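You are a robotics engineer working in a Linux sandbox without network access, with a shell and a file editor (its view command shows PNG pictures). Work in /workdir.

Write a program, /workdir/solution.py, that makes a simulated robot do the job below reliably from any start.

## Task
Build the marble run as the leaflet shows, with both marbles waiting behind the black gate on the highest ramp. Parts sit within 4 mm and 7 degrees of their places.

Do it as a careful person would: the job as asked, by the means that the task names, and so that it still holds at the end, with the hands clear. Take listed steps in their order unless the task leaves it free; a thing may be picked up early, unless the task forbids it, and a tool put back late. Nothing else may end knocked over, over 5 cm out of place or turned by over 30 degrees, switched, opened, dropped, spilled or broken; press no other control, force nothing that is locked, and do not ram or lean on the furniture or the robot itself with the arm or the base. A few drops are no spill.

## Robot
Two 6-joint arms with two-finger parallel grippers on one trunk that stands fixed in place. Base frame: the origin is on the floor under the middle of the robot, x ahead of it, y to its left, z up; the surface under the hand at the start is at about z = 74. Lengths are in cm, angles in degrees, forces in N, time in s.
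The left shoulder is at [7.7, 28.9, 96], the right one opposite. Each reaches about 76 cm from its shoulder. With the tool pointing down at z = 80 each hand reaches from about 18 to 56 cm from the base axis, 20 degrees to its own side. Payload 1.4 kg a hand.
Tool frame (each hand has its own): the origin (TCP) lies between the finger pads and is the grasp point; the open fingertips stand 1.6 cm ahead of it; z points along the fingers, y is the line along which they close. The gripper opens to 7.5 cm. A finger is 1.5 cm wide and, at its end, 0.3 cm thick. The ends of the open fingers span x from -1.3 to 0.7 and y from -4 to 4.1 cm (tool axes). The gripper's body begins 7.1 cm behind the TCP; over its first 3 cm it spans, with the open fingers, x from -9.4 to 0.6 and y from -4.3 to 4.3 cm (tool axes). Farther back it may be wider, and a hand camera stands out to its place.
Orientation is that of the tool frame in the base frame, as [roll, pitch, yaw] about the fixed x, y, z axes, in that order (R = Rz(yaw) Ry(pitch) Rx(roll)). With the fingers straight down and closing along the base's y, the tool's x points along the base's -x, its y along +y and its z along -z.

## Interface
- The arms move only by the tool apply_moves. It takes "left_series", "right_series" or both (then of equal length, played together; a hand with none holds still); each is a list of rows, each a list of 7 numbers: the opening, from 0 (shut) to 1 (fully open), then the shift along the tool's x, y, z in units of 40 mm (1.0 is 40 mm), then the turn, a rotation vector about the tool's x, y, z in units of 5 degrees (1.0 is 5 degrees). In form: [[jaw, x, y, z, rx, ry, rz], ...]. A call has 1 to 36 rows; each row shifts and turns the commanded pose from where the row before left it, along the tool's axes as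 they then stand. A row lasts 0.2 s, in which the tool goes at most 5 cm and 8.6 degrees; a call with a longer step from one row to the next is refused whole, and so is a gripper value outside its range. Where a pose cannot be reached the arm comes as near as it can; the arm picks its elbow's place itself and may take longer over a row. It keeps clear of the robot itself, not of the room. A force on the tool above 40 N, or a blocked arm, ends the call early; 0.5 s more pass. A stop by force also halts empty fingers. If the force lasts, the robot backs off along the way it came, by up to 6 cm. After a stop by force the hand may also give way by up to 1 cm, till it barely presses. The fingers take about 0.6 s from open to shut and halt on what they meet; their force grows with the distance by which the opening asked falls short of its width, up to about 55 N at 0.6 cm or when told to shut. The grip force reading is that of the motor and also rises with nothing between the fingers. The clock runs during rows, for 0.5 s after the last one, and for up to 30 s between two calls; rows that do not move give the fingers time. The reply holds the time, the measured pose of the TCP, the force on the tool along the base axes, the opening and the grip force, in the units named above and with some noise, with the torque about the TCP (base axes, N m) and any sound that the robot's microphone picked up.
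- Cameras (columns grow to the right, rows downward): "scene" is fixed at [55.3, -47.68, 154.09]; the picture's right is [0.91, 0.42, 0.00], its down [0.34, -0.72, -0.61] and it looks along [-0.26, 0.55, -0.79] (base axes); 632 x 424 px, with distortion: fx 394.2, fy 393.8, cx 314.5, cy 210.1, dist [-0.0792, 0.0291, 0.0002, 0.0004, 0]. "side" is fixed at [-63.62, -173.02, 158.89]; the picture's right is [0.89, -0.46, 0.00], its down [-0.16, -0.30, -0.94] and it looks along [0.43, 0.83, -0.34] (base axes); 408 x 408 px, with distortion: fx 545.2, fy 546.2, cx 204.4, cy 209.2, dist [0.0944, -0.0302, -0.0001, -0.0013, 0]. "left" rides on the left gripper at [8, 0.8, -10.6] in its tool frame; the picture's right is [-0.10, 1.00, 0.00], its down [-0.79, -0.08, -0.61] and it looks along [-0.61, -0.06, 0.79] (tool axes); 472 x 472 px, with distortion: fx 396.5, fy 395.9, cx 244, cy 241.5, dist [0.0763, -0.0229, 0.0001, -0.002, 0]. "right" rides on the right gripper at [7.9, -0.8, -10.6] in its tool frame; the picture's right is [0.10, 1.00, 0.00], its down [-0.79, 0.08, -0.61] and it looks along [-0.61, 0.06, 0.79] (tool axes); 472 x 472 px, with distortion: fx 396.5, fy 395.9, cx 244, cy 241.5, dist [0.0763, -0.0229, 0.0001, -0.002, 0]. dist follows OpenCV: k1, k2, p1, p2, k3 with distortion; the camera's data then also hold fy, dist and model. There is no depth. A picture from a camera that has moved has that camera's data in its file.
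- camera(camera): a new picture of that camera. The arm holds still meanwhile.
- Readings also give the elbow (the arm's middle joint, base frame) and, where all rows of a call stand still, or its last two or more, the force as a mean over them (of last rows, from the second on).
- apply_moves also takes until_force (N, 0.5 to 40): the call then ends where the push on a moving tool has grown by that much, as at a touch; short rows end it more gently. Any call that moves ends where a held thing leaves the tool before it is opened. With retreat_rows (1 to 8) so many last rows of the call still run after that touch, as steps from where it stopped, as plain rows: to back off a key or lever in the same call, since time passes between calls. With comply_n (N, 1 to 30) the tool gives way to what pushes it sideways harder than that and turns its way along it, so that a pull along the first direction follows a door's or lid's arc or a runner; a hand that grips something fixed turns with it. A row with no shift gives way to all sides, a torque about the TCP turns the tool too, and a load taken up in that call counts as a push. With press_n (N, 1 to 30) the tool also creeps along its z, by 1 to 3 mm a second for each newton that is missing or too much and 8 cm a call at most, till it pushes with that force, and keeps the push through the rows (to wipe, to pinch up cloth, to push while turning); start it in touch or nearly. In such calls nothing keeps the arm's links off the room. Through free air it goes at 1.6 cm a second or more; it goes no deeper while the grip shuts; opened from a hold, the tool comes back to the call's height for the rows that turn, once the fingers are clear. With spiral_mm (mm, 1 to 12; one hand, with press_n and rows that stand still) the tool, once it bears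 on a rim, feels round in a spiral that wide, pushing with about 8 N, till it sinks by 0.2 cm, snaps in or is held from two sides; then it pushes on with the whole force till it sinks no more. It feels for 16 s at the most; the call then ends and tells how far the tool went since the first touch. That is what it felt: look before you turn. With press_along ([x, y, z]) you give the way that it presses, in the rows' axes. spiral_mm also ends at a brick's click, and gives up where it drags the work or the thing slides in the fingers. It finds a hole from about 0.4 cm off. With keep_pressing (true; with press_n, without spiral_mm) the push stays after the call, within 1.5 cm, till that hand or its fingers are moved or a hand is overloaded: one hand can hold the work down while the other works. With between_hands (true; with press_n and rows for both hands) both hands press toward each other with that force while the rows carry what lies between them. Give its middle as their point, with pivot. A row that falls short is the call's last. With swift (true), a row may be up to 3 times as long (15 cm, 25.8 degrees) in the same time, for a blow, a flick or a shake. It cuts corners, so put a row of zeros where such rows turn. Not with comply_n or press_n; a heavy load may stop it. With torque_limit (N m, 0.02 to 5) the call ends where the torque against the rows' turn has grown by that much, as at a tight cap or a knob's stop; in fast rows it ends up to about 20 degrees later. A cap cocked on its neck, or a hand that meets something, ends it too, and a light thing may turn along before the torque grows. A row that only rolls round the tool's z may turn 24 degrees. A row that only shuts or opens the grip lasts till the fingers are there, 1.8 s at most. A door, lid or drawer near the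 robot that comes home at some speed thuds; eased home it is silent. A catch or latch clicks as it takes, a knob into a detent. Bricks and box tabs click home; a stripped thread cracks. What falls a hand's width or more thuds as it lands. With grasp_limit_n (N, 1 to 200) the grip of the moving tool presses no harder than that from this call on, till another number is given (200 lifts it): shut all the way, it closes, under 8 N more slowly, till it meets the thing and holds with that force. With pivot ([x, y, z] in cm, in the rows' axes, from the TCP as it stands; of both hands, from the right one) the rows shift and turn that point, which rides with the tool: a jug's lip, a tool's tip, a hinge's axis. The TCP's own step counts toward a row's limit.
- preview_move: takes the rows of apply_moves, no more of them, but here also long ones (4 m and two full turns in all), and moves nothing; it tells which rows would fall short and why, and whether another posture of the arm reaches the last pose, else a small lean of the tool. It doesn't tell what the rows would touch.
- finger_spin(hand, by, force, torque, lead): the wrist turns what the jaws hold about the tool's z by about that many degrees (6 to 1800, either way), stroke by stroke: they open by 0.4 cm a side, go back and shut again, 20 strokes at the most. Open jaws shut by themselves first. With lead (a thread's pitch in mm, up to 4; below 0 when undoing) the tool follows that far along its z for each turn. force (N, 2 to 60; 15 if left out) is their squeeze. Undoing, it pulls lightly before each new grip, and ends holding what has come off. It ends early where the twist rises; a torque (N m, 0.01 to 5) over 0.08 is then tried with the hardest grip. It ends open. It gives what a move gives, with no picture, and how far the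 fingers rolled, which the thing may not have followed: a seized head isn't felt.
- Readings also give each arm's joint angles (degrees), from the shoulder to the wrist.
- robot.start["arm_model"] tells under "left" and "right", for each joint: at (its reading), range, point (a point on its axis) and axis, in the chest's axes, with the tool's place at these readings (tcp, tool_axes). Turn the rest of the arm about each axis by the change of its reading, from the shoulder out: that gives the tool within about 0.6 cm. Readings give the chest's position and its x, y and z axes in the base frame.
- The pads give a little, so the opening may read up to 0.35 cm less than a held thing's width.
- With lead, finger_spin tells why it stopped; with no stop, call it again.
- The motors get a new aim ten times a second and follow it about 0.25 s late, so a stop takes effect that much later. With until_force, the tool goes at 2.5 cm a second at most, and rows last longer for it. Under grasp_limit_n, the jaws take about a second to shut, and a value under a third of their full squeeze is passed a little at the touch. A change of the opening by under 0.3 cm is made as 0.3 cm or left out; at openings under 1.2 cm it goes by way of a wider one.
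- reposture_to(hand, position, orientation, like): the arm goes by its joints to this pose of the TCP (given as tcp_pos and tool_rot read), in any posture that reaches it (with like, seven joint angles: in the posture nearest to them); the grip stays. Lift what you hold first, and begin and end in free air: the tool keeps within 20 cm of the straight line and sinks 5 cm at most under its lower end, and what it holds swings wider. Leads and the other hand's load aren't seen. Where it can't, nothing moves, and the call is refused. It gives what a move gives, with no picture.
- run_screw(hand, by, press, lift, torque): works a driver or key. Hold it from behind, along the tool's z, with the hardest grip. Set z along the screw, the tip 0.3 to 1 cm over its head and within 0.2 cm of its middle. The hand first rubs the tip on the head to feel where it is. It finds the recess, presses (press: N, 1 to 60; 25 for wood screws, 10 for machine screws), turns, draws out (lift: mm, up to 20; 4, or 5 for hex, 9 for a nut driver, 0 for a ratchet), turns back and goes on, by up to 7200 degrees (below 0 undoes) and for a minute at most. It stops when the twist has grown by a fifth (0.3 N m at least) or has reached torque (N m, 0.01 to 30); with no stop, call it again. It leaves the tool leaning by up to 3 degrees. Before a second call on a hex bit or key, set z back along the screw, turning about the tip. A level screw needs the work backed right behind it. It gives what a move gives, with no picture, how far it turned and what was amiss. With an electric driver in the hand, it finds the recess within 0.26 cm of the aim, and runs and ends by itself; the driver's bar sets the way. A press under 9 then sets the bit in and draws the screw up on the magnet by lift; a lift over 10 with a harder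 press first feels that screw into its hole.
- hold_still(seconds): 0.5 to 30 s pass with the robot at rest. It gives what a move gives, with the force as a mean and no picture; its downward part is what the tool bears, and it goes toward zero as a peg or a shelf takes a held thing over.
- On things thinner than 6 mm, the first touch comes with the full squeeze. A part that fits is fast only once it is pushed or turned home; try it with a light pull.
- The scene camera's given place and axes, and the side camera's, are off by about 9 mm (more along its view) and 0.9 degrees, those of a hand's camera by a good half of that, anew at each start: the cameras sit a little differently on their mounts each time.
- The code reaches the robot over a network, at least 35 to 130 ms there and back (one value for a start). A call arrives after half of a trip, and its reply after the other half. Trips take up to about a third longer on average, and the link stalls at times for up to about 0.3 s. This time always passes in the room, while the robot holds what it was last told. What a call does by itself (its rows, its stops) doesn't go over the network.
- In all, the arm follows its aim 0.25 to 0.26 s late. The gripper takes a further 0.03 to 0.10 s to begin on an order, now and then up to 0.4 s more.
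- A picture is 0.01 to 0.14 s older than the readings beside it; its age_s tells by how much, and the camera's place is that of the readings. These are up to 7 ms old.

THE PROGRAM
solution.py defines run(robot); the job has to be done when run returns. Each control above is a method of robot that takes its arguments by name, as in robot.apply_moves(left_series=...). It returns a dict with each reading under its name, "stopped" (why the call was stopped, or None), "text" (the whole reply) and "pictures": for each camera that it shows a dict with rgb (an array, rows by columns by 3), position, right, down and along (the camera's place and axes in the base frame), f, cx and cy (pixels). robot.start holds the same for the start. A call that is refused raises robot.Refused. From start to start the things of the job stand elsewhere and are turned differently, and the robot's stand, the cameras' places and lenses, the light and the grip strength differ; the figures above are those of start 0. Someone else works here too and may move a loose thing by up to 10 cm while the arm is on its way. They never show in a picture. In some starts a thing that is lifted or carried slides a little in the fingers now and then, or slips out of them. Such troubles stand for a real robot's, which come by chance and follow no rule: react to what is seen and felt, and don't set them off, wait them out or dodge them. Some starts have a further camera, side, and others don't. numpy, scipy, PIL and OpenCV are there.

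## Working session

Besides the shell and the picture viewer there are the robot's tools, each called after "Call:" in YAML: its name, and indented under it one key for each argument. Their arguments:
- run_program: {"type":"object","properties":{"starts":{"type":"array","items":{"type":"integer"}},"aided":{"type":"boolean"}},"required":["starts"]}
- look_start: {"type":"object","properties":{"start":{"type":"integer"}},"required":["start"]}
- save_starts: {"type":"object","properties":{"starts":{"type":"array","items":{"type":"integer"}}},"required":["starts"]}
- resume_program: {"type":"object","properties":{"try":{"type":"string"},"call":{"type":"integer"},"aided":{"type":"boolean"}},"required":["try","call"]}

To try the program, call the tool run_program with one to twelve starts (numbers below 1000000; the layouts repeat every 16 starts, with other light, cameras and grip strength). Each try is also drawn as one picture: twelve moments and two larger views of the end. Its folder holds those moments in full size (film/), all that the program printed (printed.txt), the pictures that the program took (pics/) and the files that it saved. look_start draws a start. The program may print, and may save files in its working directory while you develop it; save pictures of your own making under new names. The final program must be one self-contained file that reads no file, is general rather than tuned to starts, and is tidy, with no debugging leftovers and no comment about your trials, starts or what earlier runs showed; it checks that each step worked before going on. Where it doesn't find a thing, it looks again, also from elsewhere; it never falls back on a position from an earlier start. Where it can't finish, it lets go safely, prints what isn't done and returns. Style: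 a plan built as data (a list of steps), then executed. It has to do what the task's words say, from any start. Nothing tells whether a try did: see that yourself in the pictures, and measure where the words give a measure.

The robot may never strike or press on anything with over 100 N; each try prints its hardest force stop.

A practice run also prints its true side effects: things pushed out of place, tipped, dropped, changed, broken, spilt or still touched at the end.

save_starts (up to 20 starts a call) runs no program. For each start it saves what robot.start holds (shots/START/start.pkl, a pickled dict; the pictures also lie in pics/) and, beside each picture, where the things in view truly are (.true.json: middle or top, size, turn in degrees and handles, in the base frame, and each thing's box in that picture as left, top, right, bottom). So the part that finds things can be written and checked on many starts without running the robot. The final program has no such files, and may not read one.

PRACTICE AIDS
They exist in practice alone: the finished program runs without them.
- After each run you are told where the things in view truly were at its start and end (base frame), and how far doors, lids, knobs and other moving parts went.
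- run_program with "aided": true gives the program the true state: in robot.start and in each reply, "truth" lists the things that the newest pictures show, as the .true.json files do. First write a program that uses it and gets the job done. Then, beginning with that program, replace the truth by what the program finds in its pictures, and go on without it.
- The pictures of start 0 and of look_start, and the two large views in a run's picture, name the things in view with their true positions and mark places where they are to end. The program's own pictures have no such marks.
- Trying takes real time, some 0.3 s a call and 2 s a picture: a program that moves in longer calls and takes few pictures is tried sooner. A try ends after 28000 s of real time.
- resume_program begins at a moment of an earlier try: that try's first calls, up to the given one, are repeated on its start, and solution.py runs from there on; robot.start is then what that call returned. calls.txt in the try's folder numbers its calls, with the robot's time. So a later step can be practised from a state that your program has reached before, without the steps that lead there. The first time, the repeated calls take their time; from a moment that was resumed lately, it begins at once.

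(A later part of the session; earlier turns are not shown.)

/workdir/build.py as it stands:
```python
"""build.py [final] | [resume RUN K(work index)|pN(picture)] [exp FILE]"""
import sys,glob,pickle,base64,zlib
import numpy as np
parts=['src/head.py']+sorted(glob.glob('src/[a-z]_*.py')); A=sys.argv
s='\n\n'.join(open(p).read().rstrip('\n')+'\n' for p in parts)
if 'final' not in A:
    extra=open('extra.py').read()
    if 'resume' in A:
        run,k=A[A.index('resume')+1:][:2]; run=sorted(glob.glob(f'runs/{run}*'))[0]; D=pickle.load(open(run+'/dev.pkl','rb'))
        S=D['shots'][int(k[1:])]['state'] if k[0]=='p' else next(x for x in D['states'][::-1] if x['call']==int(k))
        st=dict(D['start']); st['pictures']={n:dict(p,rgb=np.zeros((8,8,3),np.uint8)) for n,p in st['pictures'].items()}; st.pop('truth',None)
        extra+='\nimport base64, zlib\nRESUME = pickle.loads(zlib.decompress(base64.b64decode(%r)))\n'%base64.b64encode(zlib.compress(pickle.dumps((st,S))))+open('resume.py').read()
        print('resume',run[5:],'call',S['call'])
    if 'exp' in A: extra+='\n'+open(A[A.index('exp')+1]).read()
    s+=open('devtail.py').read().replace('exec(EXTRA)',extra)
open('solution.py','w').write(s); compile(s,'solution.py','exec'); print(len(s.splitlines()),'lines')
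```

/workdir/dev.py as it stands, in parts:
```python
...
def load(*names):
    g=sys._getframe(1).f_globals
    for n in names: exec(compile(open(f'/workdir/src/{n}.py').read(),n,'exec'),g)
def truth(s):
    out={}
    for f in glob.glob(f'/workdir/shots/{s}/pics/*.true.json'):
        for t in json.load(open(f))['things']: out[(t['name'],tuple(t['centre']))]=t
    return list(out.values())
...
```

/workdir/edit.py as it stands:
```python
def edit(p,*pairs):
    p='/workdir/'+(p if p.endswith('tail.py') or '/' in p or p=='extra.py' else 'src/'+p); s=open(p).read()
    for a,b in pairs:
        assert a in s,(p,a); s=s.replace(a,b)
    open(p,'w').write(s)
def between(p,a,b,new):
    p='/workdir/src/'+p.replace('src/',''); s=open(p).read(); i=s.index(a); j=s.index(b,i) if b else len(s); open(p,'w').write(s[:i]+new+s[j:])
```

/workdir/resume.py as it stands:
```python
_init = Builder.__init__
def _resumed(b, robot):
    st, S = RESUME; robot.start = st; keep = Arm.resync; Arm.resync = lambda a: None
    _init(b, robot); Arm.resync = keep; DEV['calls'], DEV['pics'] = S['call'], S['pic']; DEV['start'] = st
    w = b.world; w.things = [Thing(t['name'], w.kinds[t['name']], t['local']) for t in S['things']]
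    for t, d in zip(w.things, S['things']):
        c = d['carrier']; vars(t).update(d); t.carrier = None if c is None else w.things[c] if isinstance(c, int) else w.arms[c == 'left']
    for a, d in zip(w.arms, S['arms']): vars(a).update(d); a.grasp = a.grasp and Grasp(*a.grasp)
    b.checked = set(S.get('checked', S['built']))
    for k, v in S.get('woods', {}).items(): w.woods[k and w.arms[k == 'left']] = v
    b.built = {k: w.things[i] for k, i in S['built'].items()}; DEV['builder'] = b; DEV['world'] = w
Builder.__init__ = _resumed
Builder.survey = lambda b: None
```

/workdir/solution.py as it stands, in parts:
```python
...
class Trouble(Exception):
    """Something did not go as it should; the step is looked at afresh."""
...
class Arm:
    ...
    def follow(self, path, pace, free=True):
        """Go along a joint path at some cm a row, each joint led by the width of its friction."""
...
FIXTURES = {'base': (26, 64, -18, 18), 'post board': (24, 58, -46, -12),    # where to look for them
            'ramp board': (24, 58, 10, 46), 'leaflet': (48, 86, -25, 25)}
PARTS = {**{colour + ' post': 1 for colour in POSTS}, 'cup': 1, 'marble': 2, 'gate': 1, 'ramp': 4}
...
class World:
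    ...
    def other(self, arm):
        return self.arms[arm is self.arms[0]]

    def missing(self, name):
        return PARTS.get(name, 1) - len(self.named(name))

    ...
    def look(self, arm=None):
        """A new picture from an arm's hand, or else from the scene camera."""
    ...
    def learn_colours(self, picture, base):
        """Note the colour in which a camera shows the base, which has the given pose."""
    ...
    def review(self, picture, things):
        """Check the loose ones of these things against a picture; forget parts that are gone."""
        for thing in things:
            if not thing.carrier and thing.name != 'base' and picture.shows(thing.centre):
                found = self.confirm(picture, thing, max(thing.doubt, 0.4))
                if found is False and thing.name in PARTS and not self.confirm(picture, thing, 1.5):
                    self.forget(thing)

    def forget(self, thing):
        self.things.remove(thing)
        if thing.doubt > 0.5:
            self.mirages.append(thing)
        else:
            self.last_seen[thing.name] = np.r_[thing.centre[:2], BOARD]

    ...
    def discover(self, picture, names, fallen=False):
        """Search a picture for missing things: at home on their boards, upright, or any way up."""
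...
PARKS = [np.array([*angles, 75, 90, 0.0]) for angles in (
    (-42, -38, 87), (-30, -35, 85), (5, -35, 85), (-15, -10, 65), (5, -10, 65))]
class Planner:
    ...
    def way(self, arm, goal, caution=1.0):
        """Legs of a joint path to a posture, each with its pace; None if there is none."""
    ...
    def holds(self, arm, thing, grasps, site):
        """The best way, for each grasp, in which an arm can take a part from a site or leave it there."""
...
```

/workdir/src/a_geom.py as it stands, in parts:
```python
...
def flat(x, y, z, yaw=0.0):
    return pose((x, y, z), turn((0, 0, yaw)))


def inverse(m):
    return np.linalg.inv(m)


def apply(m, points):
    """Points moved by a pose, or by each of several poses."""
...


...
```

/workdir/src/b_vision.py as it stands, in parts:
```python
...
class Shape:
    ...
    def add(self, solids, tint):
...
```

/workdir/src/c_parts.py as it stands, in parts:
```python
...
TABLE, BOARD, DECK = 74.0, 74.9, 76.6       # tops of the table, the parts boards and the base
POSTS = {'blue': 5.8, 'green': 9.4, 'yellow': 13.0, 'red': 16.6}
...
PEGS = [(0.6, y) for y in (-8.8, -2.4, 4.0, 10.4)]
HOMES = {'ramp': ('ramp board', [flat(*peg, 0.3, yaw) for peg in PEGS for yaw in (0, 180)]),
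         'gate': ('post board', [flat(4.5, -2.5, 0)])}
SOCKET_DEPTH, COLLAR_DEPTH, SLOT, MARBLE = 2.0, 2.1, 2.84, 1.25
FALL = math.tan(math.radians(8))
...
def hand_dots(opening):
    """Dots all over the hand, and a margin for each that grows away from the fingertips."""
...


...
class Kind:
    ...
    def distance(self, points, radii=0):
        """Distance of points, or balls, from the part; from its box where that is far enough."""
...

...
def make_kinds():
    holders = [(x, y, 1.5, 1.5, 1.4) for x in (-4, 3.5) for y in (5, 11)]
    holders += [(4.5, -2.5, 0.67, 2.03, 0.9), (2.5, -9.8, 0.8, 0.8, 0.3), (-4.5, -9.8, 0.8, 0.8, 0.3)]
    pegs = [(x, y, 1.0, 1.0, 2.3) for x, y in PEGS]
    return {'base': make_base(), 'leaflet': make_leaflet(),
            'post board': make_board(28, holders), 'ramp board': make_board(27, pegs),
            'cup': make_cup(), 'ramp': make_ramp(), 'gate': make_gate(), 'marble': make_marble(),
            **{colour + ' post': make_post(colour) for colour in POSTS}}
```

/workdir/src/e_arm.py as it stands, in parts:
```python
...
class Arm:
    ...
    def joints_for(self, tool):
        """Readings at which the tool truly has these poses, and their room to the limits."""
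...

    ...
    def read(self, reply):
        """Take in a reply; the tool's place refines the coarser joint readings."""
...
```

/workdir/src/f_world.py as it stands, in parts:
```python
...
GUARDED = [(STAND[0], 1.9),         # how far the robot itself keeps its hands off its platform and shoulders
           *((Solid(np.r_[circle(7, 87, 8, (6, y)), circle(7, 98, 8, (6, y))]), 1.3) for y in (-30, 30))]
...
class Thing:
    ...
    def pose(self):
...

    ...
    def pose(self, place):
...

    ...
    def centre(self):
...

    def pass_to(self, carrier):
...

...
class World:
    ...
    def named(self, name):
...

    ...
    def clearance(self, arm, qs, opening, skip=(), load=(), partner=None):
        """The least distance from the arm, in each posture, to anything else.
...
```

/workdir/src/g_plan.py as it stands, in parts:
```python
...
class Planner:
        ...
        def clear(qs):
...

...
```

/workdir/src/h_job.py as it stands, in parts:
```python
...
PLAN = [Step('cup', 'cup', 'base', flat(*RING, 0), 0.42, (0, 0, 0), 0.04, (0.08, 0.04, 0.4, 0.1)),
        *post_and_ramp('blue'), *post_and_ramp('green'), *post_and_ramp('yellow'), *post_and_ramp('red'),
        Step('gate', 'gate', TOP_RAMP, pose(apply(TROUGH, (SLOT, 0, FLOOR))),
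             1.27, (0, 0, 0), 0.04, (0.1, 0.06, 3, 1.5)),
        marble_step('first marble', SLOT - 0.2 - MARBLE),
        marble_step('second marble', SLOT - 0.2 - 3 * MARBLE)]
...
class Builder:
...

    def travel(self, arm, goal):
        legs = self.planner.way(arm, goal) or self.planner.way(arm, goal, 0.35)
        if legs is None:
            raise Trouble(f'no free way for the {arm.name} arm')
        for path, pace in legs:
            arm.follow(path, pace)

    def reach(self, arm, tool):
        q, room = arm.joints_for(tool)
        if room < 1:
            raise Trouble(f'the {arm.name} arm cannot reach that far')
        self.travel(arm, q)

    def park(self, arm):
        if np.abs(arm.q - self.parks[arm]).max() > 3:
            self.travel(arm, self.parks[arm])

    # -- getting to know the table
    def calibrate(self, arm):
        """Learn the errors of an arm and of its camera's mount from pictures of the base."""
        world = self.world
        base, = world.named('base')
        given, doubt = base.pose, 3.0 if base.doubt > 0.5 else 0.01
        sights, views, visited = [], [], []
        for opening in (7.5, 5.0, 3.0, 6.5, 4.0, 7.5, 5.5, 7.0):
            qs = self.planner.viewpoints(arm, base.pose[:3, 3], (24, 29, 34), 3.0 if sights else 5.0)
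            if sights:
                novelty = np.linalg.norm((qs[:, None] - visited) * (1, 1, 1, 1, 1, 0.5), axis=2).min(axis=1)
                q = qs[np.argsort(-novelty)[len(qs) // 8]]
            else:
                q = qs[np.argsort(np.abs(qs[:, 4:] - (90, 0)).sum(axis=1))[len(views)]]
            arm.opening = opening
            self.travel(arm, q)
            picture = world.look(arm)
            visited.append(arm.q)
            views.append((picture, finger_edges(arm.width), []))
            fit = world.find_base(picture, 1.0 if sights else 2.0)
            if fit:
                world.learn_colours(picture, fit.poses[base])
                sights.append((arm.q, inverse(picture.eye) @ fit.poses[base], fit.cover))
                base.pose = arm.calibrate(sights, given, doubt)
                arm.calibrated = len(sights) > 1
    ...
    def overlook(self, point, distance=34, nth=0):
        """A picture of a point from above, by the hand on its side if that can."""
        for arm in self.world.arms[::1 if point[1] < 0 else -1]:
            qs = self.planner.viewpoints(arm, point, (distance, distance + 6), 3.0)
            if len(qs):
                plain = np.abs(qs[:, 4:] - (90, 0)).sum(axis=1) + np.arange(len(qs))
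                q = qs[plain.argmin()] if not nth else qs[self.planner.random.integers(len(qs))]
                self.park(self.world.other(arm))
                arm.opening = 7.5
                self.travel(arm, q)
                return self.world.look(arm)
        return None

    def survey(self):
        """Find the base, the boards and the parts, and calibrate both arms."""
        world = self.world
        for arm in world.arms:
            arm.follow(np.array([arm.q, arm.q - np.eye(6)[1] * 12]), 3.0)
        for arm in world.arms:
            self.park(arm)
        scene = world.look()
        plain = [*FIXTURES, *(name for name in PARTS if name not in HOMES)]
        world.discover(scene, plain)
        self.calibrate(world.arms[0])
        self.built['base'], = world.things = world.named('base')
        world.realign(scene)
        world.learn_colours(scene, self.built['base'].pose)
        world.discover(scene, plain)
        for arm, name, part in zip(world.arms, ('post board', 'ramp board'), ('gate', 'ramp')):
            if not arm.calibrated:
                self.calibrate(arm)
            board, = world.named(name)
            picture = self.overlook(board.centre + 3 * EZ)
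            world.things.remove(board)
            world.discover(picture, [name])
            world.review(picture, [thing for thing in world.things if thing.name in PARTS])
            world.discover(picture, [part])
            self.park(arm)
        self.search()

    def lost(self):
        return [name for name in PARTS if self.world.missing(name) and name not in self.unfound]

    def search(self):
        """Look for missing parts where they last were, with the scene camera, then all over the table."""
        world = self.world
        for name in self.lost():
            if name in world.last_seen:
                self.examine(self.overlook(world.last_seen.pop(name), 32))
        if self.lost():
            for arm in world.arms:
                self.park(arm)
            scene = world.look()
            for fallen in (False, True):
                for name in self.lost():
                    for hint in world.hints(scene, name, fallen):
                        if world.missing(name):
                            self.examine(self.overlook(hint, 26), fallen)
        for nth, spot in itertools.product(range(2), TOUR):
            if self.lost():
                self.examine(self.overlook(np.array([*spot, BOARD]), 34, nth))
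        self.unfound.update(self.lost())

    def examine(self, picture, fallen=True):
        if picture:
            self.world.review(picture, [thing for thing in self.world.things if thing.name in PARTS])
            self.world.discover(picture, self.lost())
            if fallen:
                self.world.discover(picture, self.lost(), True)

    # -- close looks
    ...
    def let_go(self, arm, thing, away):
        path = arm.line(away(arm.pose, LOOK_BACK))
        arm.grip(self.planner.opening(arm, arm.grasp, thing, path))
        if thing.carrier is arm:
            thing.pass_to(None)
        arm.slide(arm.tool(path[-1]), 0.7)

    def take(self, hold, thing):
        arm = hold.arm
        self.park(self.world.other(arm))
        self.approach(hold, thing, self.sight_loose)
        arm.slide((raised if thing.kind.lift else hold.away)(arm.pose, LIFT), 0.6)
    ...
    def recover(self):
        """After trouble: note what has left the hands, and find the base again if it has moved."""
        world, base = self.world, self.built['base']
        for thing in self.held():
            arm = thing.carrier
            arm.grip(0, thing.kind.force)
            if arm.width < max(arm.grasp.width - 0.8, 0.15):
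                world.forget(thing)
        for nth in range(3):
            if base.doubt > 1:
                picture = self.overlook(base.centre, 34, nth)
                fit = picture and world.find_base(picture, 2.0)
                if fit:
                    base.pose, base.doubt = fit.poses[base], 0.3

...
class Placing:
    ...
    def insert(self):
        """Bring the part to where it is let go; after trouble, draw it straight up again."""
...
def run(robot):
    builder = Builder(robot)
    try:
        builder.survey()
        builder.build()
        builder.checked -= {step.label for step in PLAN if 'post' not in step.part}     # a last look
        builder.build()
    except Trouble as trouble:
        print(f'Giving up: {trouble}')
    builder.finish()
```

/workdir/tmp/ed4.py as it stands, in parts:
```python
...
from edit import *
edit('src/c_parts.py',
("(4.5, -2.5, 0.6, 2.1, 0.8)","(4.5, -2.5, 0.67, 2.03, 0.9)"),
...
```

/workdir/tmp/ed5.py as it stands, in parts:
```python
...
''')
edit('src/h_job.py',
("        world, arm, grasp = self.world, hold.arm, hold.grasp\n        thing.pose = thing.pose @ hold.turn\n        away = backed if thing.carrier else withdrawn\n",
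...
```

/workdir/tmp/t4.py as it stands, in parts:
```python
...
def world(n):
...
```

```bash
cd /workdir && ls shots/12/pics shots/28/pics; python3 - <<'E'
import json,glob
for n in (12,28):
    seen=set()
    for f in sorted(glob.glob(f'shots/{n}/pics/*.true.json')):
        d=json.load(open(f))
        T=d if isinstance(d,list) else d.get('things',d)
        for t in T:
            k=(t['name'],tuple(t.get('centre',t.get('middle',[]))))
            if k not in seen: seen.add(k); print(n,t['name'],k[1],t.get('yaw'),t.get('tilt'))
    break
E
cat src/a_geom.py | sed -n 1,140p | grep -n "^def \|^class " ; grep -n -A6 "^def withdrawn\|^def eased\|^def backed\|^def raised" src/a_geom.py
```

```text
shots/12/pics:
000_left.json
000_left.png
000_left.true.json
000_right.json
000_right.png
000_right.true.json
000_scene.json
000_scene.png
000_scene.true.json
000_side.json
000_side.png
000_side.true.json

shots/28/pics:
000_left.json
000_left.png
000_left.true.json
000_right.json
000_right.png
000_right.true.json
000_scene.json
000_scene.png
000_scene.true.json
000_side.json
000_side.png
000_side.true.json
12 marble run base (36.3, -6.2, 75.5) -168.0 0
12 catch cup (32.6, -25.5, 76.3) -96.0 0
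12 red post (46.1, -26.4, 83.2) -96.0 0
12 wooden ramp (24.5, 16.9, 78.4) -68.0 0
12 yellow post (45.3, -33.8, 81.4) -96.0 0
12 wooden ramp (30.5, 19.3, 78.4) -68.0 0
12 green post (40.1, -25.8, 79.6) -96.0 0
12 wooden ramp (36.4, 21.7, 78.4) -68.0 0
12 blue post (39.4, -33.2, 77.8) -96.0 0
12 wooden ramp (41.0, 25.2, 78.1) 111.0 0
12 start gate (31.8, -33.5, 76.7) -96.0 0
12 glass marble (17.2, -13.4, 75.2) -176.0 0
12 glass marble (24.7, -30.7, 76.3) -96.0 0
12 ramp board (32.7, 20.2, 75.6) -68.0 0
12 post board (34.7, -29.2, 75.1) -96.0 0
12 marble run leaflet (68.0, -6.0, 87.3) -73.0 0
6:def unit(v):
11:def dot(a, b):
15:def turn(vector):
20:def turn_of(matrix):
25:def pose(place=(0, 0, 0), axes=None):
33:def flat(x, y, z, yaw=0.0):
37:def inverse(m):
41:def apply(m, points):
47:def nudge(six):
52:def six_of(m):
56:def swung(m, six, centre):
61:def gap(a, b):
67:def yaw_of(m):
71:def tilt_of(m):
75:def wrap(angle, period=360.0):
79:def raised(m, height):
83:def backed(tool, distance):
87:def withdrawn(tool, distance):
95:def eased(tool, distance):
100:class Solid:
133:def block(xs, ys, zs, frame=None):
138:def circle(radius, z=0.0, count=16, at=(0, 0)):
79:def raised(m, height):
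80-    return pose((0, 0, height)) @ m
81-
82-
83:def backed(tool, distance):
84-    return tool @ pose((0, 0, -distance))
85-
86-
87:def withdrawn(tool, distance):
88-    """The tool moved away from what is between its fingers: halfway between back and up."""
89-    way = unit(tool[..., 2, :3] * (1, 0, 1) - 1.01 * EZ)
90-    out = np.array(tool)
91-    out[..., :3, 3] += distance * (tool[..., :3, :3] @ way[..., None])[..., 0]
92-    return out
93-
--
95:def eased(tool, distance):
96-    """The tool raised, but by no more than an arm can manage at the end of its reach."""
97-    return raised(tool, min(distance, 4.5))
98-
99-
100-class Solid:
101-    """A convex body: the hull of some corners."""
```

View /workdir/shots/12/pics/000_scene.png

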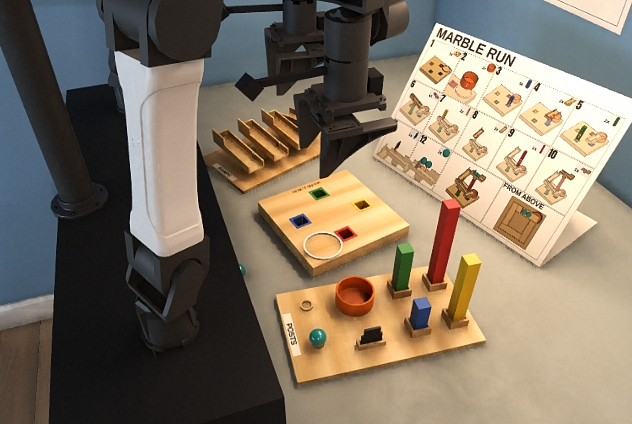

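```bash
cd /workdir && cat > tmp/t6.py <<'E'
import sys; sys.path.insert(0,'/workdir'); sys.path.insert(0,'/workdir/tmp')
exec(open('/workdir/tmp/t4.py').read().split("if __name__")[0])
b=world(12); w=b.world
m=min(w.named('marble'),key=lambda t:t.centre[0])
def tower():
    for step in PLAN[:-1]:
        things=[t for t in w.named(step.part) if t not in b.built.values() and t is not m]
        thing=things[0]; thing.pose=b.built[step.on].pose@step.seat; thing.pass_to(b.built['base']); b.built[step.label]=thing
G=list(GUARDED); GUARDED.clear()
def go():
  R=Rotation.random(60000,np.random.default_rng(1)).as_matrix(); R=R[R[:,2,2]<-0.5]
  for depth,opening in ((0.9,4.1),(1.1,3.5),(1.3,3.4)):
   for arm in w.arms[:1]:
    T=np.tile(np.eye(4),(len(R),1,1)); T[:,:3,:3]=R; T[:,:3,3]=m.centre; T=T@pose((0.15,0,-depth))
    q,room=arm.joints_for(T); ok=room>2; T,q,room=T[ok],q[ok],room[ok]
    dots,radii=hand_dots(opening); P=apply(T,dots)
    guard=np.min([s.distance(P).min(axis=1) for s,g in G],axis=0)
    table=(P[...,2]-radii).min(axis=1)-TABLE
    k=np.flatnonzero((guard>0.3)&(table>0.0)); 
    cl=w.clearance(arm,q[k],opening,[m])
    k,cl=k[cl>0.05],cl[cl>0.05]
    o=np.argsort(-guard[k])[:4]
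    print(depth,arm.name,len(T),len(k))
    for i in o: print('   guard %.1f table %.2f cl %.2f room %.0f'%(guard[k[i]],table[k[i]],cl[i],room[k[i]]),'x',T[k[i]][:3,0].round(2),'y',T[k[i]][:3,1].round(2),'z',T[k[i]][:3,2].round(2),q[k[i]].round(0))
go(); tower(); print('tower'); go()
E
python3 tmp/t6.py
```

```text
0.9 right 9074 0
1.1 right 9060 17
   guard 0.9 table 0.12 cl 0.12 room 38 x [-0.5   0.75  0.43] y [ 0.73  0.64 -0.25] z [-0.47  0.19 -0.87] [ 25.  32. 137.  33.  68.  73.]
   guard 0.8 table 0.21 cl 0.21 room 36 x [-0.48  0.73  0.49] y [ 0.75  0.63 -0.2 ] z [-0.46  0.27 -0.85] [ 22.  32. 139.  30.  65.  71.]
   guard 0.7 table 0.23 cl 0.16 room 36 x [-0.54  0.72  0.44] y [ 0.73  0.66 -0.19] z [-0.43  0.22 -0.88] [ 25.  30. 139.  29.  68.  71.]
   guard 0.7 table 0.12 cl 0.12 room 34 x [-0.36  0.79  0.5 ] y [ 0.81  0.53 -0.25] z [-0.46  0.31 -0.83] [ 20.  32. 141.  28.  63.  76.]
1.3 right 9054 69
   guard 1.2 table 0.09 cl 0.06 room 42 x [-0.43  0.79  0.44] y [ 0.72  0.59 -0.37] z [-0.55  0.16 -0.82] [ 24.  36. 132.  40.  68.  75.]
   guard 1.1 table 0.15 cl 0.15 room 41 x [-0.45  0.8   0.41] y [ 0.73  0.59 -0.34] z [-0.51  0.15 -0.85] [ 26.  34. 134.  38.  70.  77.]
   guard 1.0 table 0.08 cl 0.08 room 37 x [-0.41  0.83  0.37] y [ 0.75  0.54 -0.38] z [-0.52  0.12 -0.85] [ 26.  33. 133.  39.  70.  81.]
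   guard 1.0 table 0.30 cl 0.30 room 38 x [-0.5   0.75  0.43] y [ 0.73  0.64 -0.25] z [-0.47  0.19 -0.87] [ 25.  31. 137.  33.  69.  73.]
tower
0.9 right 9074 0
1.1 right 9060 5
   guard 0.7 table 0.12 cl 0.12 room 34 x [-0.36  0.79  0.5 ] y [ 0.81  0.53 -0.25] z [-0.46  0.31 -0.83] [ 20.  32. 141.  28.  63.  76.]
   guard 0.6 table 0.11 cl 0.11 room 33 x [-0.34  0.81  0.47] y [ 0.83  0.5  -0.25] z [-0.44  0.3  -0.85] [ 21.  30. 142.  27.  64.  79.]
   guard 0.5 table 0.23 cl 0.23 room 31 x [-0.39  0.77  0.5 ] y [ 0.82  0.54 -0.19] z [-0.42  0.34 -0.84] [ 20.  30. 144.  24.  63.  75.]
   guard 0.5 table 0.51 cl 0.23 room 28 x [-0.45  0.67  0.58] y [ 0.81  0.58 -0.05] z [-0.37  0.45 -0.81] [ 16.  31. 147.  18.  57.  67.]
1.3 right 9054 8
   guard 1.0 table 0.20 cl 0.12 room 35 x [-0.3   0.81  0.51] y [ 0.82  0.49 -0.3 ] z [-0.49  0.33 -0.81] [ 19.  34. 140.  30.  62.  77.]
   guard 0.8 table 0.30 cl 0.30 room 34 x [-0.36  0.79  0.5 ] y [ 0.81  0.53 -0.25] z [-0.46  0.31 -0.83] [ 20.  32. 141.  29.  63.  75.]
   guard 0.7 table 0.29 cl 0.29 room 33 x [-0.34  0.81  0.47] y [ 0.83  0.5  -0.25] z [-0.44  0.3  -0.85] [ 21.  30. 142.  27.  64.  79.]
   guard 0.6 table 0.41 cl 0.36 room 31 x [-0.39  0.77  0.5 ] y [ 0.82  0.54 -0.19] z [-0.42  0.34 -0.84] [ 20.  30. 144.  25.  63.  75.]
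```

```bash
cd /workdir && cat > tmp/t7.py <<'E'
import sys; sys.path.insert(0,'/workdir')
from dev import *
load('a_geom','b_vision','c_parts')
for n in range(16):
    T=truth(n); B=[t for t in T if t['name']=='post board']
    if not B: continue
    B=flat(*B[0]['centre'][:2],BOARD,B[0]['yaw'])
    print(n,*[f"{t['name'][:3]}{apply(inverse(B),t['centre']).round(1)}{t['tilt'] or ''}" for t in sorted(T,key=lambda t:t['name']) if t['name'].endswith(' post') or 'glass' in t['name'] or 'cup' in t['name']])
E
python3 tmp/t7.py; cat edit.py; cat lg
```

```text
0 blu[3.9 1.7 2.9] cat[-3.6 -2.5  1.4] gla[-13.9 -13.    0.3] gla[ 2.4 -9.8  1.4] gre[-4.1  5.   4.7] red[-4.  11.   8.3] yel[ 3.5 11.   6.5]
1 blu[3.5 5.  2.9] cat[-3.6 -2.5  1.4] gla[ -7.6 -10.6   1.2] gla[ 2.5 -9.9  1.4] gre[-4.   5.   4.7] red[-4.  11.   8.3] yel[ 3.5 11.   6.5]
2 blu[3.5 5.  2.9] cat[-3.5 -2.6  1.4] gla[-11.  -14.3   0.3] gla[ 2.5 -9.8  1.4] gre[-4.   4.9  4.7] red[-4.  10.9  8.3] yel[ 3.5 11.   6.5]
3 blu[3.5 4.9 2.9] cat[-3.5 -2.5  1.4] gla[-11.5  -4.4   0.3] gla[ 2.4 -9.8  1.4] gre[-4.   5.   4.7] red[-4.  11.   8.3] yel[ 3.5 10.9  6.5]
4 blu[3.5 5.1 2.9] cat[-4.5 -1.4  1.4] gla[-4.5 -9.8  1.4] gla[ 2.5 -9.8  1.4] gre[-4.   5.   4.7] red[-4.  11.   8.3] yel[ 3.5 11.1  6.5]
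5 blu[0.  4.7 2.9] cat[-3.5 -2.5  1.4] gla[-4.6 -9.8  1.4] gla[ 2.4 -9.8  1.4] gre[-3.9  5.1  4.7] red[-3.9 11.   8.3] yel[ 3.6 11.   6.5]
6 blu[3.5 5.  2.9] cat[-3.5 -2.5  1.4] gla[-11.4 -12.2   0.3] gla[ 0.7 -8.4  1.2] gre[-4.   5.   4.7] red[-4.  11.   8.3] yel[ 3.5 11.   6.5]
7 blu[3.4 5.1 2.9] cat[-5.2 -1.4  1.4] gla[-4.4 -9.9  1.4] gla[ 3.  -7.9  1.2] gre[-4.1  4.9  4.7] red[-4.  11.   8.3] yel[ 3.5 11.   6.5]
8 blu[5.8 1.8 2.9] cat[-3.5 -2.5  1.4] gla[-13.3  -9.1   0.3] gla[ 2.5 -9.8  1.4] gre[-4.   5.   4.7] red[-4.  11.   8.3] yel[ 3.5 11.   6.5]
9 blu[0.2 3.5 2.9] cat[-3.5 -2.4  1.4] gla[-6.7 -9.4  1.2] gla[ 2.4 -9.8  1.4] gre[-4.   5.1  4.7] red[-4.1 11.1  8.3] yel[ 3.4 11.1  6.5]
10 blu[5.7 1.9 2.9] cat[-5.7 -1.5  1.4] gla[-11.8  -9.5   0.3] gla[  0.7 -11.8   1.2] gre[-4.   5.   4.7] red[-4.  11.   8.3] yel[ 3.5 11.   6.5]
11 blu[0.2 4.2 2.9] cat[-3.5 -2.4  1.4] gla[-14.  -12.6   0.3] gla[ 2.4 -9.8  1.4] gre[-4.   5.1  4.7] red[-3.9 11.1  8.3] yel[ 3.6 10.9  6.5]
12 blu[3.5 5.1 2.9] cat[-3.5 -2.5  1.4] gla[-13.9 -19.1   0.3] gla[ 2.5 -9.8  1.4] gre[-3.9  5.   4.7] red[-4.  11.   8.3] yel[ 3.5 11.   6.5]
13 blu[3.5 5.  2.9] cat[-3.5 -2.6  1.4] gla[-16.6 -10.3   0.3] gla[ 2.6 -9.8  1.4] gre[-4.   4.9  4.7] red[-4.  10.9  8.3] yel[ 3.5 11.   6.5]
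14 blu[3.4 4.9 2.9] cat[-3.5 -2.5  1.4] gla[-7.4 -8.5  1.2] gla[ 4.5 -8.3  1.2] gre[-4.   5.   4.7] red[-4.1 10.9  8.3] yel[ 3.5 11.   6.5]
15 blu[3.5 5.  2.9] cat[-2.6 -3.3  1.4] gla[-11.1   0.    0.3] gla[ 2.5 -9.8  1.4] gre[-4.   5.   4.7] red[-4.  11.   8.3] yel[ 3.5 11.   6.5]
def edit(p,*pairs):
    p='/workdir/'+(p if p.endswith('tail.py') or '/' in p or p=='extra.py' else 'src/'+p); s=open(p).read()
    for a,b in pairs:
        assert a in s,(p,a); s=s.replace(a,b)
    open(p,'w').write(s)
def between(p,a,b,new):
    p='/workdir/src/'+p.replace('src/',''); s=open(p).read(); i=s.index(a); j=s.index(b,i) if b else len(s); open(p,'w').write(s[:i]+new+s[j:])
#!/bin/bash
# lg RUN[_startN] [from-pattern] [-v]
f=$(ls -d /workdir/runs/$1* | head -1)/log.txt
sed -n "/${2:-WORK}/,\$p" $f | grep -v "^  \|Traceback" | { if [ "$3" = -v ]; then cat; else grep -v "\]   \. "; fi; } | sed 's/np.float64//g; s/  */ /g; s/\[ /[/g; s/ \]/]/g; s/\([ [-]\)0\./\1./g; s/ base \[[0-9., -]*\][-0-9]*$//' | cut -c1-200
```

```bash
cd /workdir && cat > tmp/e1.py <<'E'
import sys; sys.path.insert(0,'/workdir')
from edit import *
edit('src/c_parts.py',
("""         'gate': ('post board', [flat(4.5, -2.5, 0)])}
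""","""         'gate': ('post board', [flat(4.5, -2.5, 0)]),
         **{colour + ' post': ('post board', [flat(*holder, POSTS[colour] / 2)])
            for colour, holder in HOLDERS.items()}}
"""),
("""HOMES = {""","""HOLDERS = {'blue': (3.5, 5), 'green': (-4, 5), 'yellow': (3.5, 11), 'red': (-4, 11)}
HOMES = {"""),
("""[(x, y, 1.5, 1.5, 1.4) for x in (-4, 3.5) for y in (5, 11)]""","""[(x, y, 1.5, 1.5, 1.4) for x, y in HOLDERS.values()]"""))
between('src/h_job.py',"    def travel(self, arm, goal):","    def reach(self",'''    def travel(self, arm, *goals):
        """Go to the first of some postures to which there is a way."""
        for goal, caution in itertools.product(goals, (1.0, 0.35)):
            legs = self.planner.way(arm, goal, caution)
            if legs:
                for path, pace in legs:
                    arm.follow(path, pace)
                return
        raise Trouble(f'no free way for the {arm.name} arm')

''')
edit('src/h_job.py',("""            self.travel(arm, self.parks[arm])
""","""            self.travel(arm, self.parks[arm], *PARKS)
"""),
("""        world = self.world
        base, = world.named('base')
        given, doubt""","""        world, base = self.world, self.built['base']
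        self.park(world.other(arm))
        given, doubt"""),
("""                q = qs[np.argsort(-novelty)[len(qs) // 8]]
            else:
                q = qs[np.argsort(np.abs(qs[:, 4:] - (90, 0)).sum(axis=1))[len(views)]]
            arm.opening = opening
            self.travel(arm, q)
""","""                order = np.argsort(-novelty)[len(qs) // 8:]
            else:
                order = np.argsort(np.abs(qs[:, 4:] - (90, 0)).sum(axis=1))[len(views):]
            arm.opening = opening
            self.travel(arm, *qs[order[:9:3]])
"""),
("""            if len(qs):
                plain = np.abs(qs[:, 4:] - (90, 0)).sum(axis=1) + np.arange(len(qs))
                q = qs[plain.argmin()] if not nth else qs[self.planner.random.integers(len(qs))]
                self.park(self.world.other(arm))
                arm.opening = 7.5
                self.travel(arm, q)
""","""            if len(qs):
                plain = np.abs(qs[:, 4:] - (90, 0)).sum(axis=1) + np.arange(len(qs))
                order = self.planner.random.permutation(len(qs)) if nth else np.argsort(plain)
                self.park(self.world.other(arm))
                arm.opening = 7.5
                self.travel(arm, *qs[order[:3]])
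"""))
between('src/h_job.py',"    def survey(self):","    def lost(self):",'''    def rise(self, arm):
        """Lift a hand clear of the parts before they are known."""
        arm.follow(np.array([arm.q, arm.q - np.eye(6)[1] * 12]), 3.0)

    def overview(self, names):
        """Find things with the scene camera, which is aligned by whatever is well known."""
        world = self.world
        for arm in world.arms:
            self.park(arm)
        scene = world.look()
        world.things = [thing for thing in world.things if thing.doubt < 0.5]
        for base in world.named('base'):
            world.learn_colours(scene, base.pose)
        world.discover(scene, names)
        if world.missing('base') and not self.inspect('base'):
            raise Trouble('the base is not to be seen')
        self.built['base'], = world.named('base')

    def inspect(self, name):
        """Find a fixture afresh with a hand's camera, and the parts that it holds."""
        world, known = self.world, self.world.named(name)
        area = np.reshape(FIXTURES[name], (2, 2)).T
        for nth in range(8):
            spot = known[0].centre[:2] if known and nth < 3 else self.planner.random.uniform(*area)
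            picture = self.overlook(np.r_[spot, BOARD + 3], 34, nth)
            if picture:
                world.things = [thing for thing in world.things if thing not in known]
                world.discover(picture, [name])
                if not world.missing(name):
                    self.examine(picture, [part for part in HOMES if HOMES[part][0] == name], False)
                    return True
                world.things += known
        return False

    def survey(self):
        """Find the base, the boards and the parts, and calibrate both arms."""
        right, left = self.world.arms
        plain = [*FIXTURES, *(name for name in PARTS if name not in ('gate', 'ramp'))]
        for chore, item in [(self.rise, right), (self.rise, left), (self.overview, plain),
                            (self.calibrate, right), (self.overview, plain), (self.inspect, 'post board'),
                            (self.calibrate, left), (self.inspect, 'ramp board')]:
            for tries_left in (2, 1, 0):
                try:
                    chore(item)
                    break
                except Trouble as trouble:
                    print(trouble)
                    if not tries_left:
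                        raise

''')
edit('src/h_job.py',
("self.examine(self.overlook(world.last_seen.pop(name), 32))","self.examine(self.overlook(world.last_seen.pop(name), 32), self.lost())"),
("self.examine(self.overlook(hint, 26), fallen)","self.examine(self.overlook(hint, 26), self.lost(), fallen)"),
("self.examine(self.overlook(np.array([*spot, BOARD]), 34, nth))","self.examine(self.overlook(np.array([*spot, BOARD]), 34, nth), self.lost())"),
("""    def examine(self, picture, fallen=True):
        if picture:
            self.world.review(picture, [thing for thing in self.world.things if thing.name in PARTS])
            self.world.discover(picture, self.lost())
            if fallen:
                self.world.discover(picture, self.lost(), True)
""","""    def examine(self, picture, names, fallen=True):
        \"\"\"Check the known parts against a picture, and look in it for missing ones.\"\"\"
        if picture:
            lost = self.lost()
            self.world.review(picture, [thing for thing in self.world.things if thing.name in PARTS])
            names = [*names, *(name for name in self.lost() if name not in lost)]
            self.world.discover(picture, names)
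            if fallen:
                self.world.discover(picture, names, True)
"""),
("""            thing.pass_to(None)
            if place is None:
                self.world.forget(thing)
            else:
                thing.pose = place
            raise""","""            thing.pass_to(None)
            self.checked -= {step.on, PLAN[PLAN.index(step) - 1].label}
            if place is None:
                self.world.forget(thing)
            else:
                thing.pose = place
            raise"""),
("""        builder.checked -= {step.label for step in PLAN if 'post' not in step.part}     # a last look
""","""        builder.checked -= {step.label for step in PLAN if step.part in ('cup', 'ramp', 'marble')}
"""))
E
python3 tmp/e1.py && python3 build.py && python3 -m pyflakes solution.py 2>/dev/null | head
```

```text
2591 lines
```

```bash
cd /workdir && sed -i 's/3.0 if base.doubt > 0.5 else 0.01/3.0 if base.doubt > 0.4 else 0.01/' src/h_job.py && python3 build.py
```

```text
2591 lines
```

Call:
run_program:
  starts: [3,8,9,10]
  aided: true

```text
start 3: the program ran to its end; ended at 58 s after 21 calls; force stops 0; side effects: none; picture: runs/028_start3/film.png
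truly, at the start (base frame, cm): marble run base middle [55.9, 5.6, 75.5], turned 66.0 degrees; catch cup middle [46.4, -21.9, 76.3], turned -89.0 degrees; red post middle [59.9, -21.2, 83.2], turned -89.0 degrees; wooden ramp middle [38.3, 30.0, 78.4], turned -88.0 degrees; yellow post middle [60.0, -28.7, 81.4], turned -89.0 degrees; wooden ramp middle [44.7, 30.3, 78.4], turned -88.0 degrees; green post middle [53.9, -21.3, 79.6], turned -89.0 degrees; wooden ramp middle [51.1, 30.5, 78.4], turned -88.0 degrees; blue post middle [54.0, -28.8, 77.8], turned -89.0 degrees; wooden ramp middle [57.5, 30.8, 78.4], turned -88.0 degrees; start gate middle [46.5, -29.9, 76.7], turned -89.0 degrees; glass marble middle [44.4, -14.0, 75.2], turned -144.0 degrees; glass marble middle [39.2, -28.0, 76.3], turned -89.0 degrees; ramp board middle [47.1, 30.4, 75.6], turned -88.0 degrees; post board middle [49.0, -25.4, 75.1], turned -89.0 degrees
truly, at the end (base frame, cm): marble run base middle [55.9, 5.6, 75.5], turned 66.0 degrees; catch cup middle [46.4, -21.9, 76.3], turned -89.0 degrees; red post middle [59.9, -21.2, 83.2], turned -89.0 degrees; wooden ramp middle [38.3, 30.0, 78.4], turned -88.0 degrees; yellow post middle [60.0, -28.7, 81.4], turned -89.0 degrees; wooden ramp middle [44.7, 30.3, 78.4], turned -88.0 degrees; green post middle [53.9, -21.3, 79.6], turned -89.0 degrees; wooden ramp middle [51.1, 30.5, 78.4], turned -88.0 degrees; blue post middle [54.0, -28.8, 77.8], turned -89.0 degrees; wooden ramp middle [57.5, 30.8, 78.4], turned -88.0 degrees; start gate middle [46.5, -29.9, 76.7], turned -89.0 degrees; glass marble middle [44.4, -14.0, 75.2], turned -144.0 degrees; glass marble middle [39.2, -28.0, 76.3], turned -89.0 degrees; post board middle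 [49.0, -25.4, 75.1], turned -89.0 degrees
ure, thing)) for thing in starts],
              lambda x: [to_camera @ place for place in poses(x).values()],
              np.concatenate([freedom.spread for freedom in freedoms]), tries)
  File "solution.py", line 473, in __init__
    if self.trace(None):
       ~~~~~~~~~~^^^^^^
  File "solution.py", line 498, in trace
    outline.search(reach)
    ~~~~~~~~~~~~~~^^^^^^^
  File "solution.py", line 451, in search
    self.filled = ramp_up(np.average(within[self.rim, reach], weights=share), 0.4, 0.75)
                                     ~~~~~~^^^^^^^^^^^^^^^^^
IndexError: boolean index did not match indexed array along axis 0; size of axis is 40 but size of corresponding boolean axis is 91

[21c 8p 13s] end, robot time 57.6

start 8: the program ran to its end; ended at 65 s after 21 calls; force stops 0; side effects: none; picture: runs/028_start8/film.png
truly, at the start (base frame, cm): marble run base middle [41.9, 6.5, 75.5], turned 164.0 degrees; catch cup middle [42.0, -21.5, 76.3], turned -90.0 degrees; red post middle [55.5, -21.0, 83.2], turned -90.0 degrees; wooden ramp middle [34.4, 29.2, 78.4], turned -91.0 degrees; yellow post middle [55.5, -28.5, 81.4], turned -90.0 degrees; wooden ramp middle [40.8, 29.2, 78.4], turned -91.0 degrees; green post middle [49.5, -21.0, 79.6], turned -90.0 degrees; wooden ramp middle [47.2, 29.1, 78.4], turned -91.0 degrees; blue post middle [46.3, -30.8, 77.8], turned 119.0 degrees; wooden ramp middle [53.6, 29.0, 78.4], turned -91.0 degrees; start gate middle [42.0, -29.5, 76.7], turned -90.0 degrees; glass marble middle [35.4, -11.7, 75.2], turned 10.0 degrees; glass marble middle [34.7, -27.5, 76.3], turned -90.0 degrees; ramp board middle [43.2, 29.1, 75.6], turned -91.0 degrees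; post board middle [44.5, -25.0, 75.1], turned -90.0 degrees
truly, at the end (base frame, cm): marble run base middle [41.9, 6.5, 75.5], turned 164.0 degrees; catch cup middle [42.0, -21.5, 76.3], turned -90.0 degrees; red post middle [55.5, -21.0, 83.2], turned -90.0 degrees; wooden ramp middle [34.4, 29.2, 78.4], turned -91.0 degrees; yellow post middle [55.5, -28.5, 81.4], turned -90.0 degrees; wooden ramp middle [40.8, 29.2, 78.4], turned -91.0 degrees; green post middle [49.5, -21.0, 79.6], turned -90.0 degrees; wooden ramp middle [47.2, 29.1, 78.4], turned -91.0 degrees; blue post middle [46.3, -30.8, 77.8], turned 119.0 degrees; wooden ramp middle [53.6, 29.0, 78.4], turned -91.0 degrees; start gate middle [42.0, -29.5, 76.7], turned -90.0 degrees; glass marble middle [35.4, -11.7, 75.2], turned 10.0 degrees; glass marble middle [34.7, -27.5, 76.3], turned -90.0 degrees; post board middle [44.5, -25.0, 75.1], turned -90.0 degrees
ure, thing)) for thing in starts],
              lambda x: [to_camera @ place for place in poses(x).values()],
              np.concatenate([freedom.spread for freedom in freedoms]), tries)
  File "solution.py", line 473, in __init__
    if self.trace(None):
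       ~~~~~~~~~~^^^^^^
  File "solution.py", line 498, in trace
    outline.search(reach)
    ~~~~~~~~~~~~~~^^^^^^^
  File "solution.py", line 451, in search
    self.filled = ramp_up(np.average(within[self.rim, reach], weights=share), 0.4, 0.75)
                                     ~~~~~~^^^^^^^^^^^^^^^^^
IndexError: boolean index did not match indexed array along axis 0; size of axis is 40 but size of corresponding boolean axis is 92

[21c 8p 15s] end, robot time 65.3

start 9: the program ran to its end; ended at 76 s after 22 calls; force stops 0; side effects: none; picture: runs/028_start9/film.png
truly, at the start (base frame, cm): marble run base middle [36.2, 4.3, 75.5], turned -38.0 degrees; catch cup middle [31.8, -21.7, 76.3], turned -100.0 degrees; red post middle [45.2, -23.5, 83.2], turned -100.0 degrees; wooden ramp middle [26.4, 30.3, 78.4], turned -87.0 degrees; yellow post middle [43.9, -30.9, 81.4], turned -100.0 degrees; wooden ramp middle [32.7, 30.6, 78.4], turned -87.0 degrees; green post middle [39.3, -22.5, 79.6], turned -100.0 degrees; wooden ramp middle [39.1, 30.9, 78.4], turned -87.0 degrees; blue post middle [37.0, -26.4, 77.8], turned 15.0 degrees; wooden ramp middle [45.5, 31.2, 78.4], turned -87.0 degrees; start gate middle [30.4, -29.6, 76.7], turned -100.0 degrees; glass marble middle [25.5, -17.4, 76.1], turned -2.0 degrees; glass marble middle [23.5, -26.3, 76.3], turned -100.0 degrees; ramp board middle [35.1, 30.7, 75.6], turned -87.0 degrees; post board middle [33.6, -25.6, 75.1], turned -100.0 degrees; marble run leaflet middle [70.1, 1.3, 87.3], turned -78.0 degrees
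truly, at the end (base frame, cm): marble run base middle [36.2, 4.3, 75.5], turned -38.0 degrees; catch cup middle [31.8, -21.7, 76.3], turned -100.0 degrees; red post middle [45.2, -23.5, 83.2], turned -100.0 degrees; wooden ramp middle [26.4, 30.3, 78.4], turned -87.0 degrees; yellow post middle [43.9, -30.9, 81.4], turned -100.0 degrees; wooden ramp middle [32.7, 30.6, 78.4], turned -87.0 degrees; green post middle [39.3, -22.5, 79.6], turned -100.0 degrees; wooden ramp middle [39.1, 30.9, 78.4], turned -87.0 degrees; blue post middle [37.0, -26.4, 77.8], turned 15.0 degrees; wooden ramp middle [45.5, 31.2, 78.4], turned -87.0 degrees; start gate middle [30.4, -29.6, 76.7], turned -100.0 degrees; glass marble middle [25.5, -17.4, 76.1], turned -2.0 degrees; glass marble middle [23.5, -26.3, 76.3], turned -100.0 degrees; post board middle [33.6, -25.6, 75.1], turned -100.0 degrees
ure, thing)) for thing in starts],
              lambda x: [to_camera @ place for place in poses(x).values()],
              np.concatenate([freedom.spread for freedom in freedoms]), tries)
  File "solution.py", line 473, in __init__
    if self.trace(None):
       ~~~~~~~~~~^^^^^^
  File "solution.py", line 498, in trace
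    outline.search(reach)
    ~~~~~~~~~~~~~~^^^^^^^
  File "solution.py", line 451, in search
    self.filled = ramp_up(np.average(within[self.rim, reach], weights=share), 0.4, 0.75)
                                     ~~~~~~^^^^^^^^^^^^^^^^^
IndexError: boolean index did not match indexed array along axis 0; size of axis is 41 but size of corresponding boolean axis is 60

[22c 8p 17s] end, robot time 75.9

start 10: the program ran to its end; ended at 63 s after 22 calls; force stops 0; side effects: none; picture: runs/028_start10/film.png
truly, at the start (base frame, cm): marble run base middle [36.5, -6.6, 75.5], turned 151.0 degrees; catch cup middle [33.0, -29.3, 76.3], turned 46.0 degrees; red post middle [45.5, -31.0, 83.2], turned -90.0 degrees; wooden ramp middle [27.2, 22.1, 78.4], turned -94.0 degrees; yellow post middle [45.5, -38.5, 81.4], turned -90.0 degrees; wooden ramp middle [33.5, 21.6, 78.4], turned -94.0 degrees; green post middle [39.5, -31.0, 79.6], turned -90.0 degrees; wooden ramp middle [39.9, 21.2, 78.4], turned -94.0 degrees; blue post middle [36.4, -40.7, 77.8], turned -149.0 degrees; wooden ramp middle [46.3, 20.7, 78.4], turned -94.0 degrees; start gate middle [32.0, -39.5, 76.7], turned -90.0 degrees; glass marble middle [25.0, -23.2, 75.2], turned -8.0 degrees; glass marble middle [22.7, -35.7, 76.1], turned 11.0 degrees; post board middle [34.5, -35.0, 75.1], turned -90.0 degrees; ramp board middle [35.9, 21.5, 75.6], turned -94.0 degrees; marble run leaflet middle [68.2, -8.1, 87.3], turned -101.0 degrees
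truly, at the end (base frame, cm): marble run base middle [36.5, -6.6, 75.5], turned 151.0 degrees; catch cup middle [33.0, -29.3, 76.3], turned 46.0 degrees; red post middle [45.5, -31.0, 83.2], turned -90.0 degrees; wooden ramp middle [27.2, 22.1, 78.4], turned -94.0 degrees; yellow post middle [45.5, -38.5, 81.4], turned -90.0 degrees; wooden ramp middle [33.5, 21.6, 78.4], turned -94.0 degrees; green post middle [39.5, -31.0, 79.6], turned -90.0 degrees; wooden ramp middle [39.9, 21.2, 78.4], turned -94.0 degrees; blue post middle [36.4, -40.7, 77.8], turned -149.0 degrees; wooden ramp middle [46.3, 20.7, 78.4], turned -94.0 degrees; start gate middle [32.0, -39.5, 76.7], turned -90.0 degrees; glass marble middle [25.0, -23.2, 75.2], turned -8.0 degrees; glass marble middle [22.7, -35.7, 76.1], turned 11.0 degrees; post board middle [34.5, -35.0, 75.1], turned -90.0 degrees
ure, thing)) for thing in starts],
              lambda x: [to_camera @ place for place in poses(x).values()],
              np.concatenate([freedom.spread for freedom in freedoms]), tries)
  File "solution.py", line 473, in __init__
    if self.trace(None):
       ~~~~~~~~~~^^^^^^
  File "solution.py", line 498, in trace
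    outline.search(reach)
    ~~~~~~~~~~~~~~^^^^^^^
  File "solution.py", line 451, in search
    self.filled = ramp_up(np.average(within[self.rim, reach], weights=share), 0.4, 0.75)
                                     ~~~~~~^^^^^^^^^^^^^^^^^
IndexError: boolean index did not match indexed array along axis 0; size of axis is 42 but size of corresponding boolean axis is 83

[22c 8p 15s] end, robot time 62.7
```

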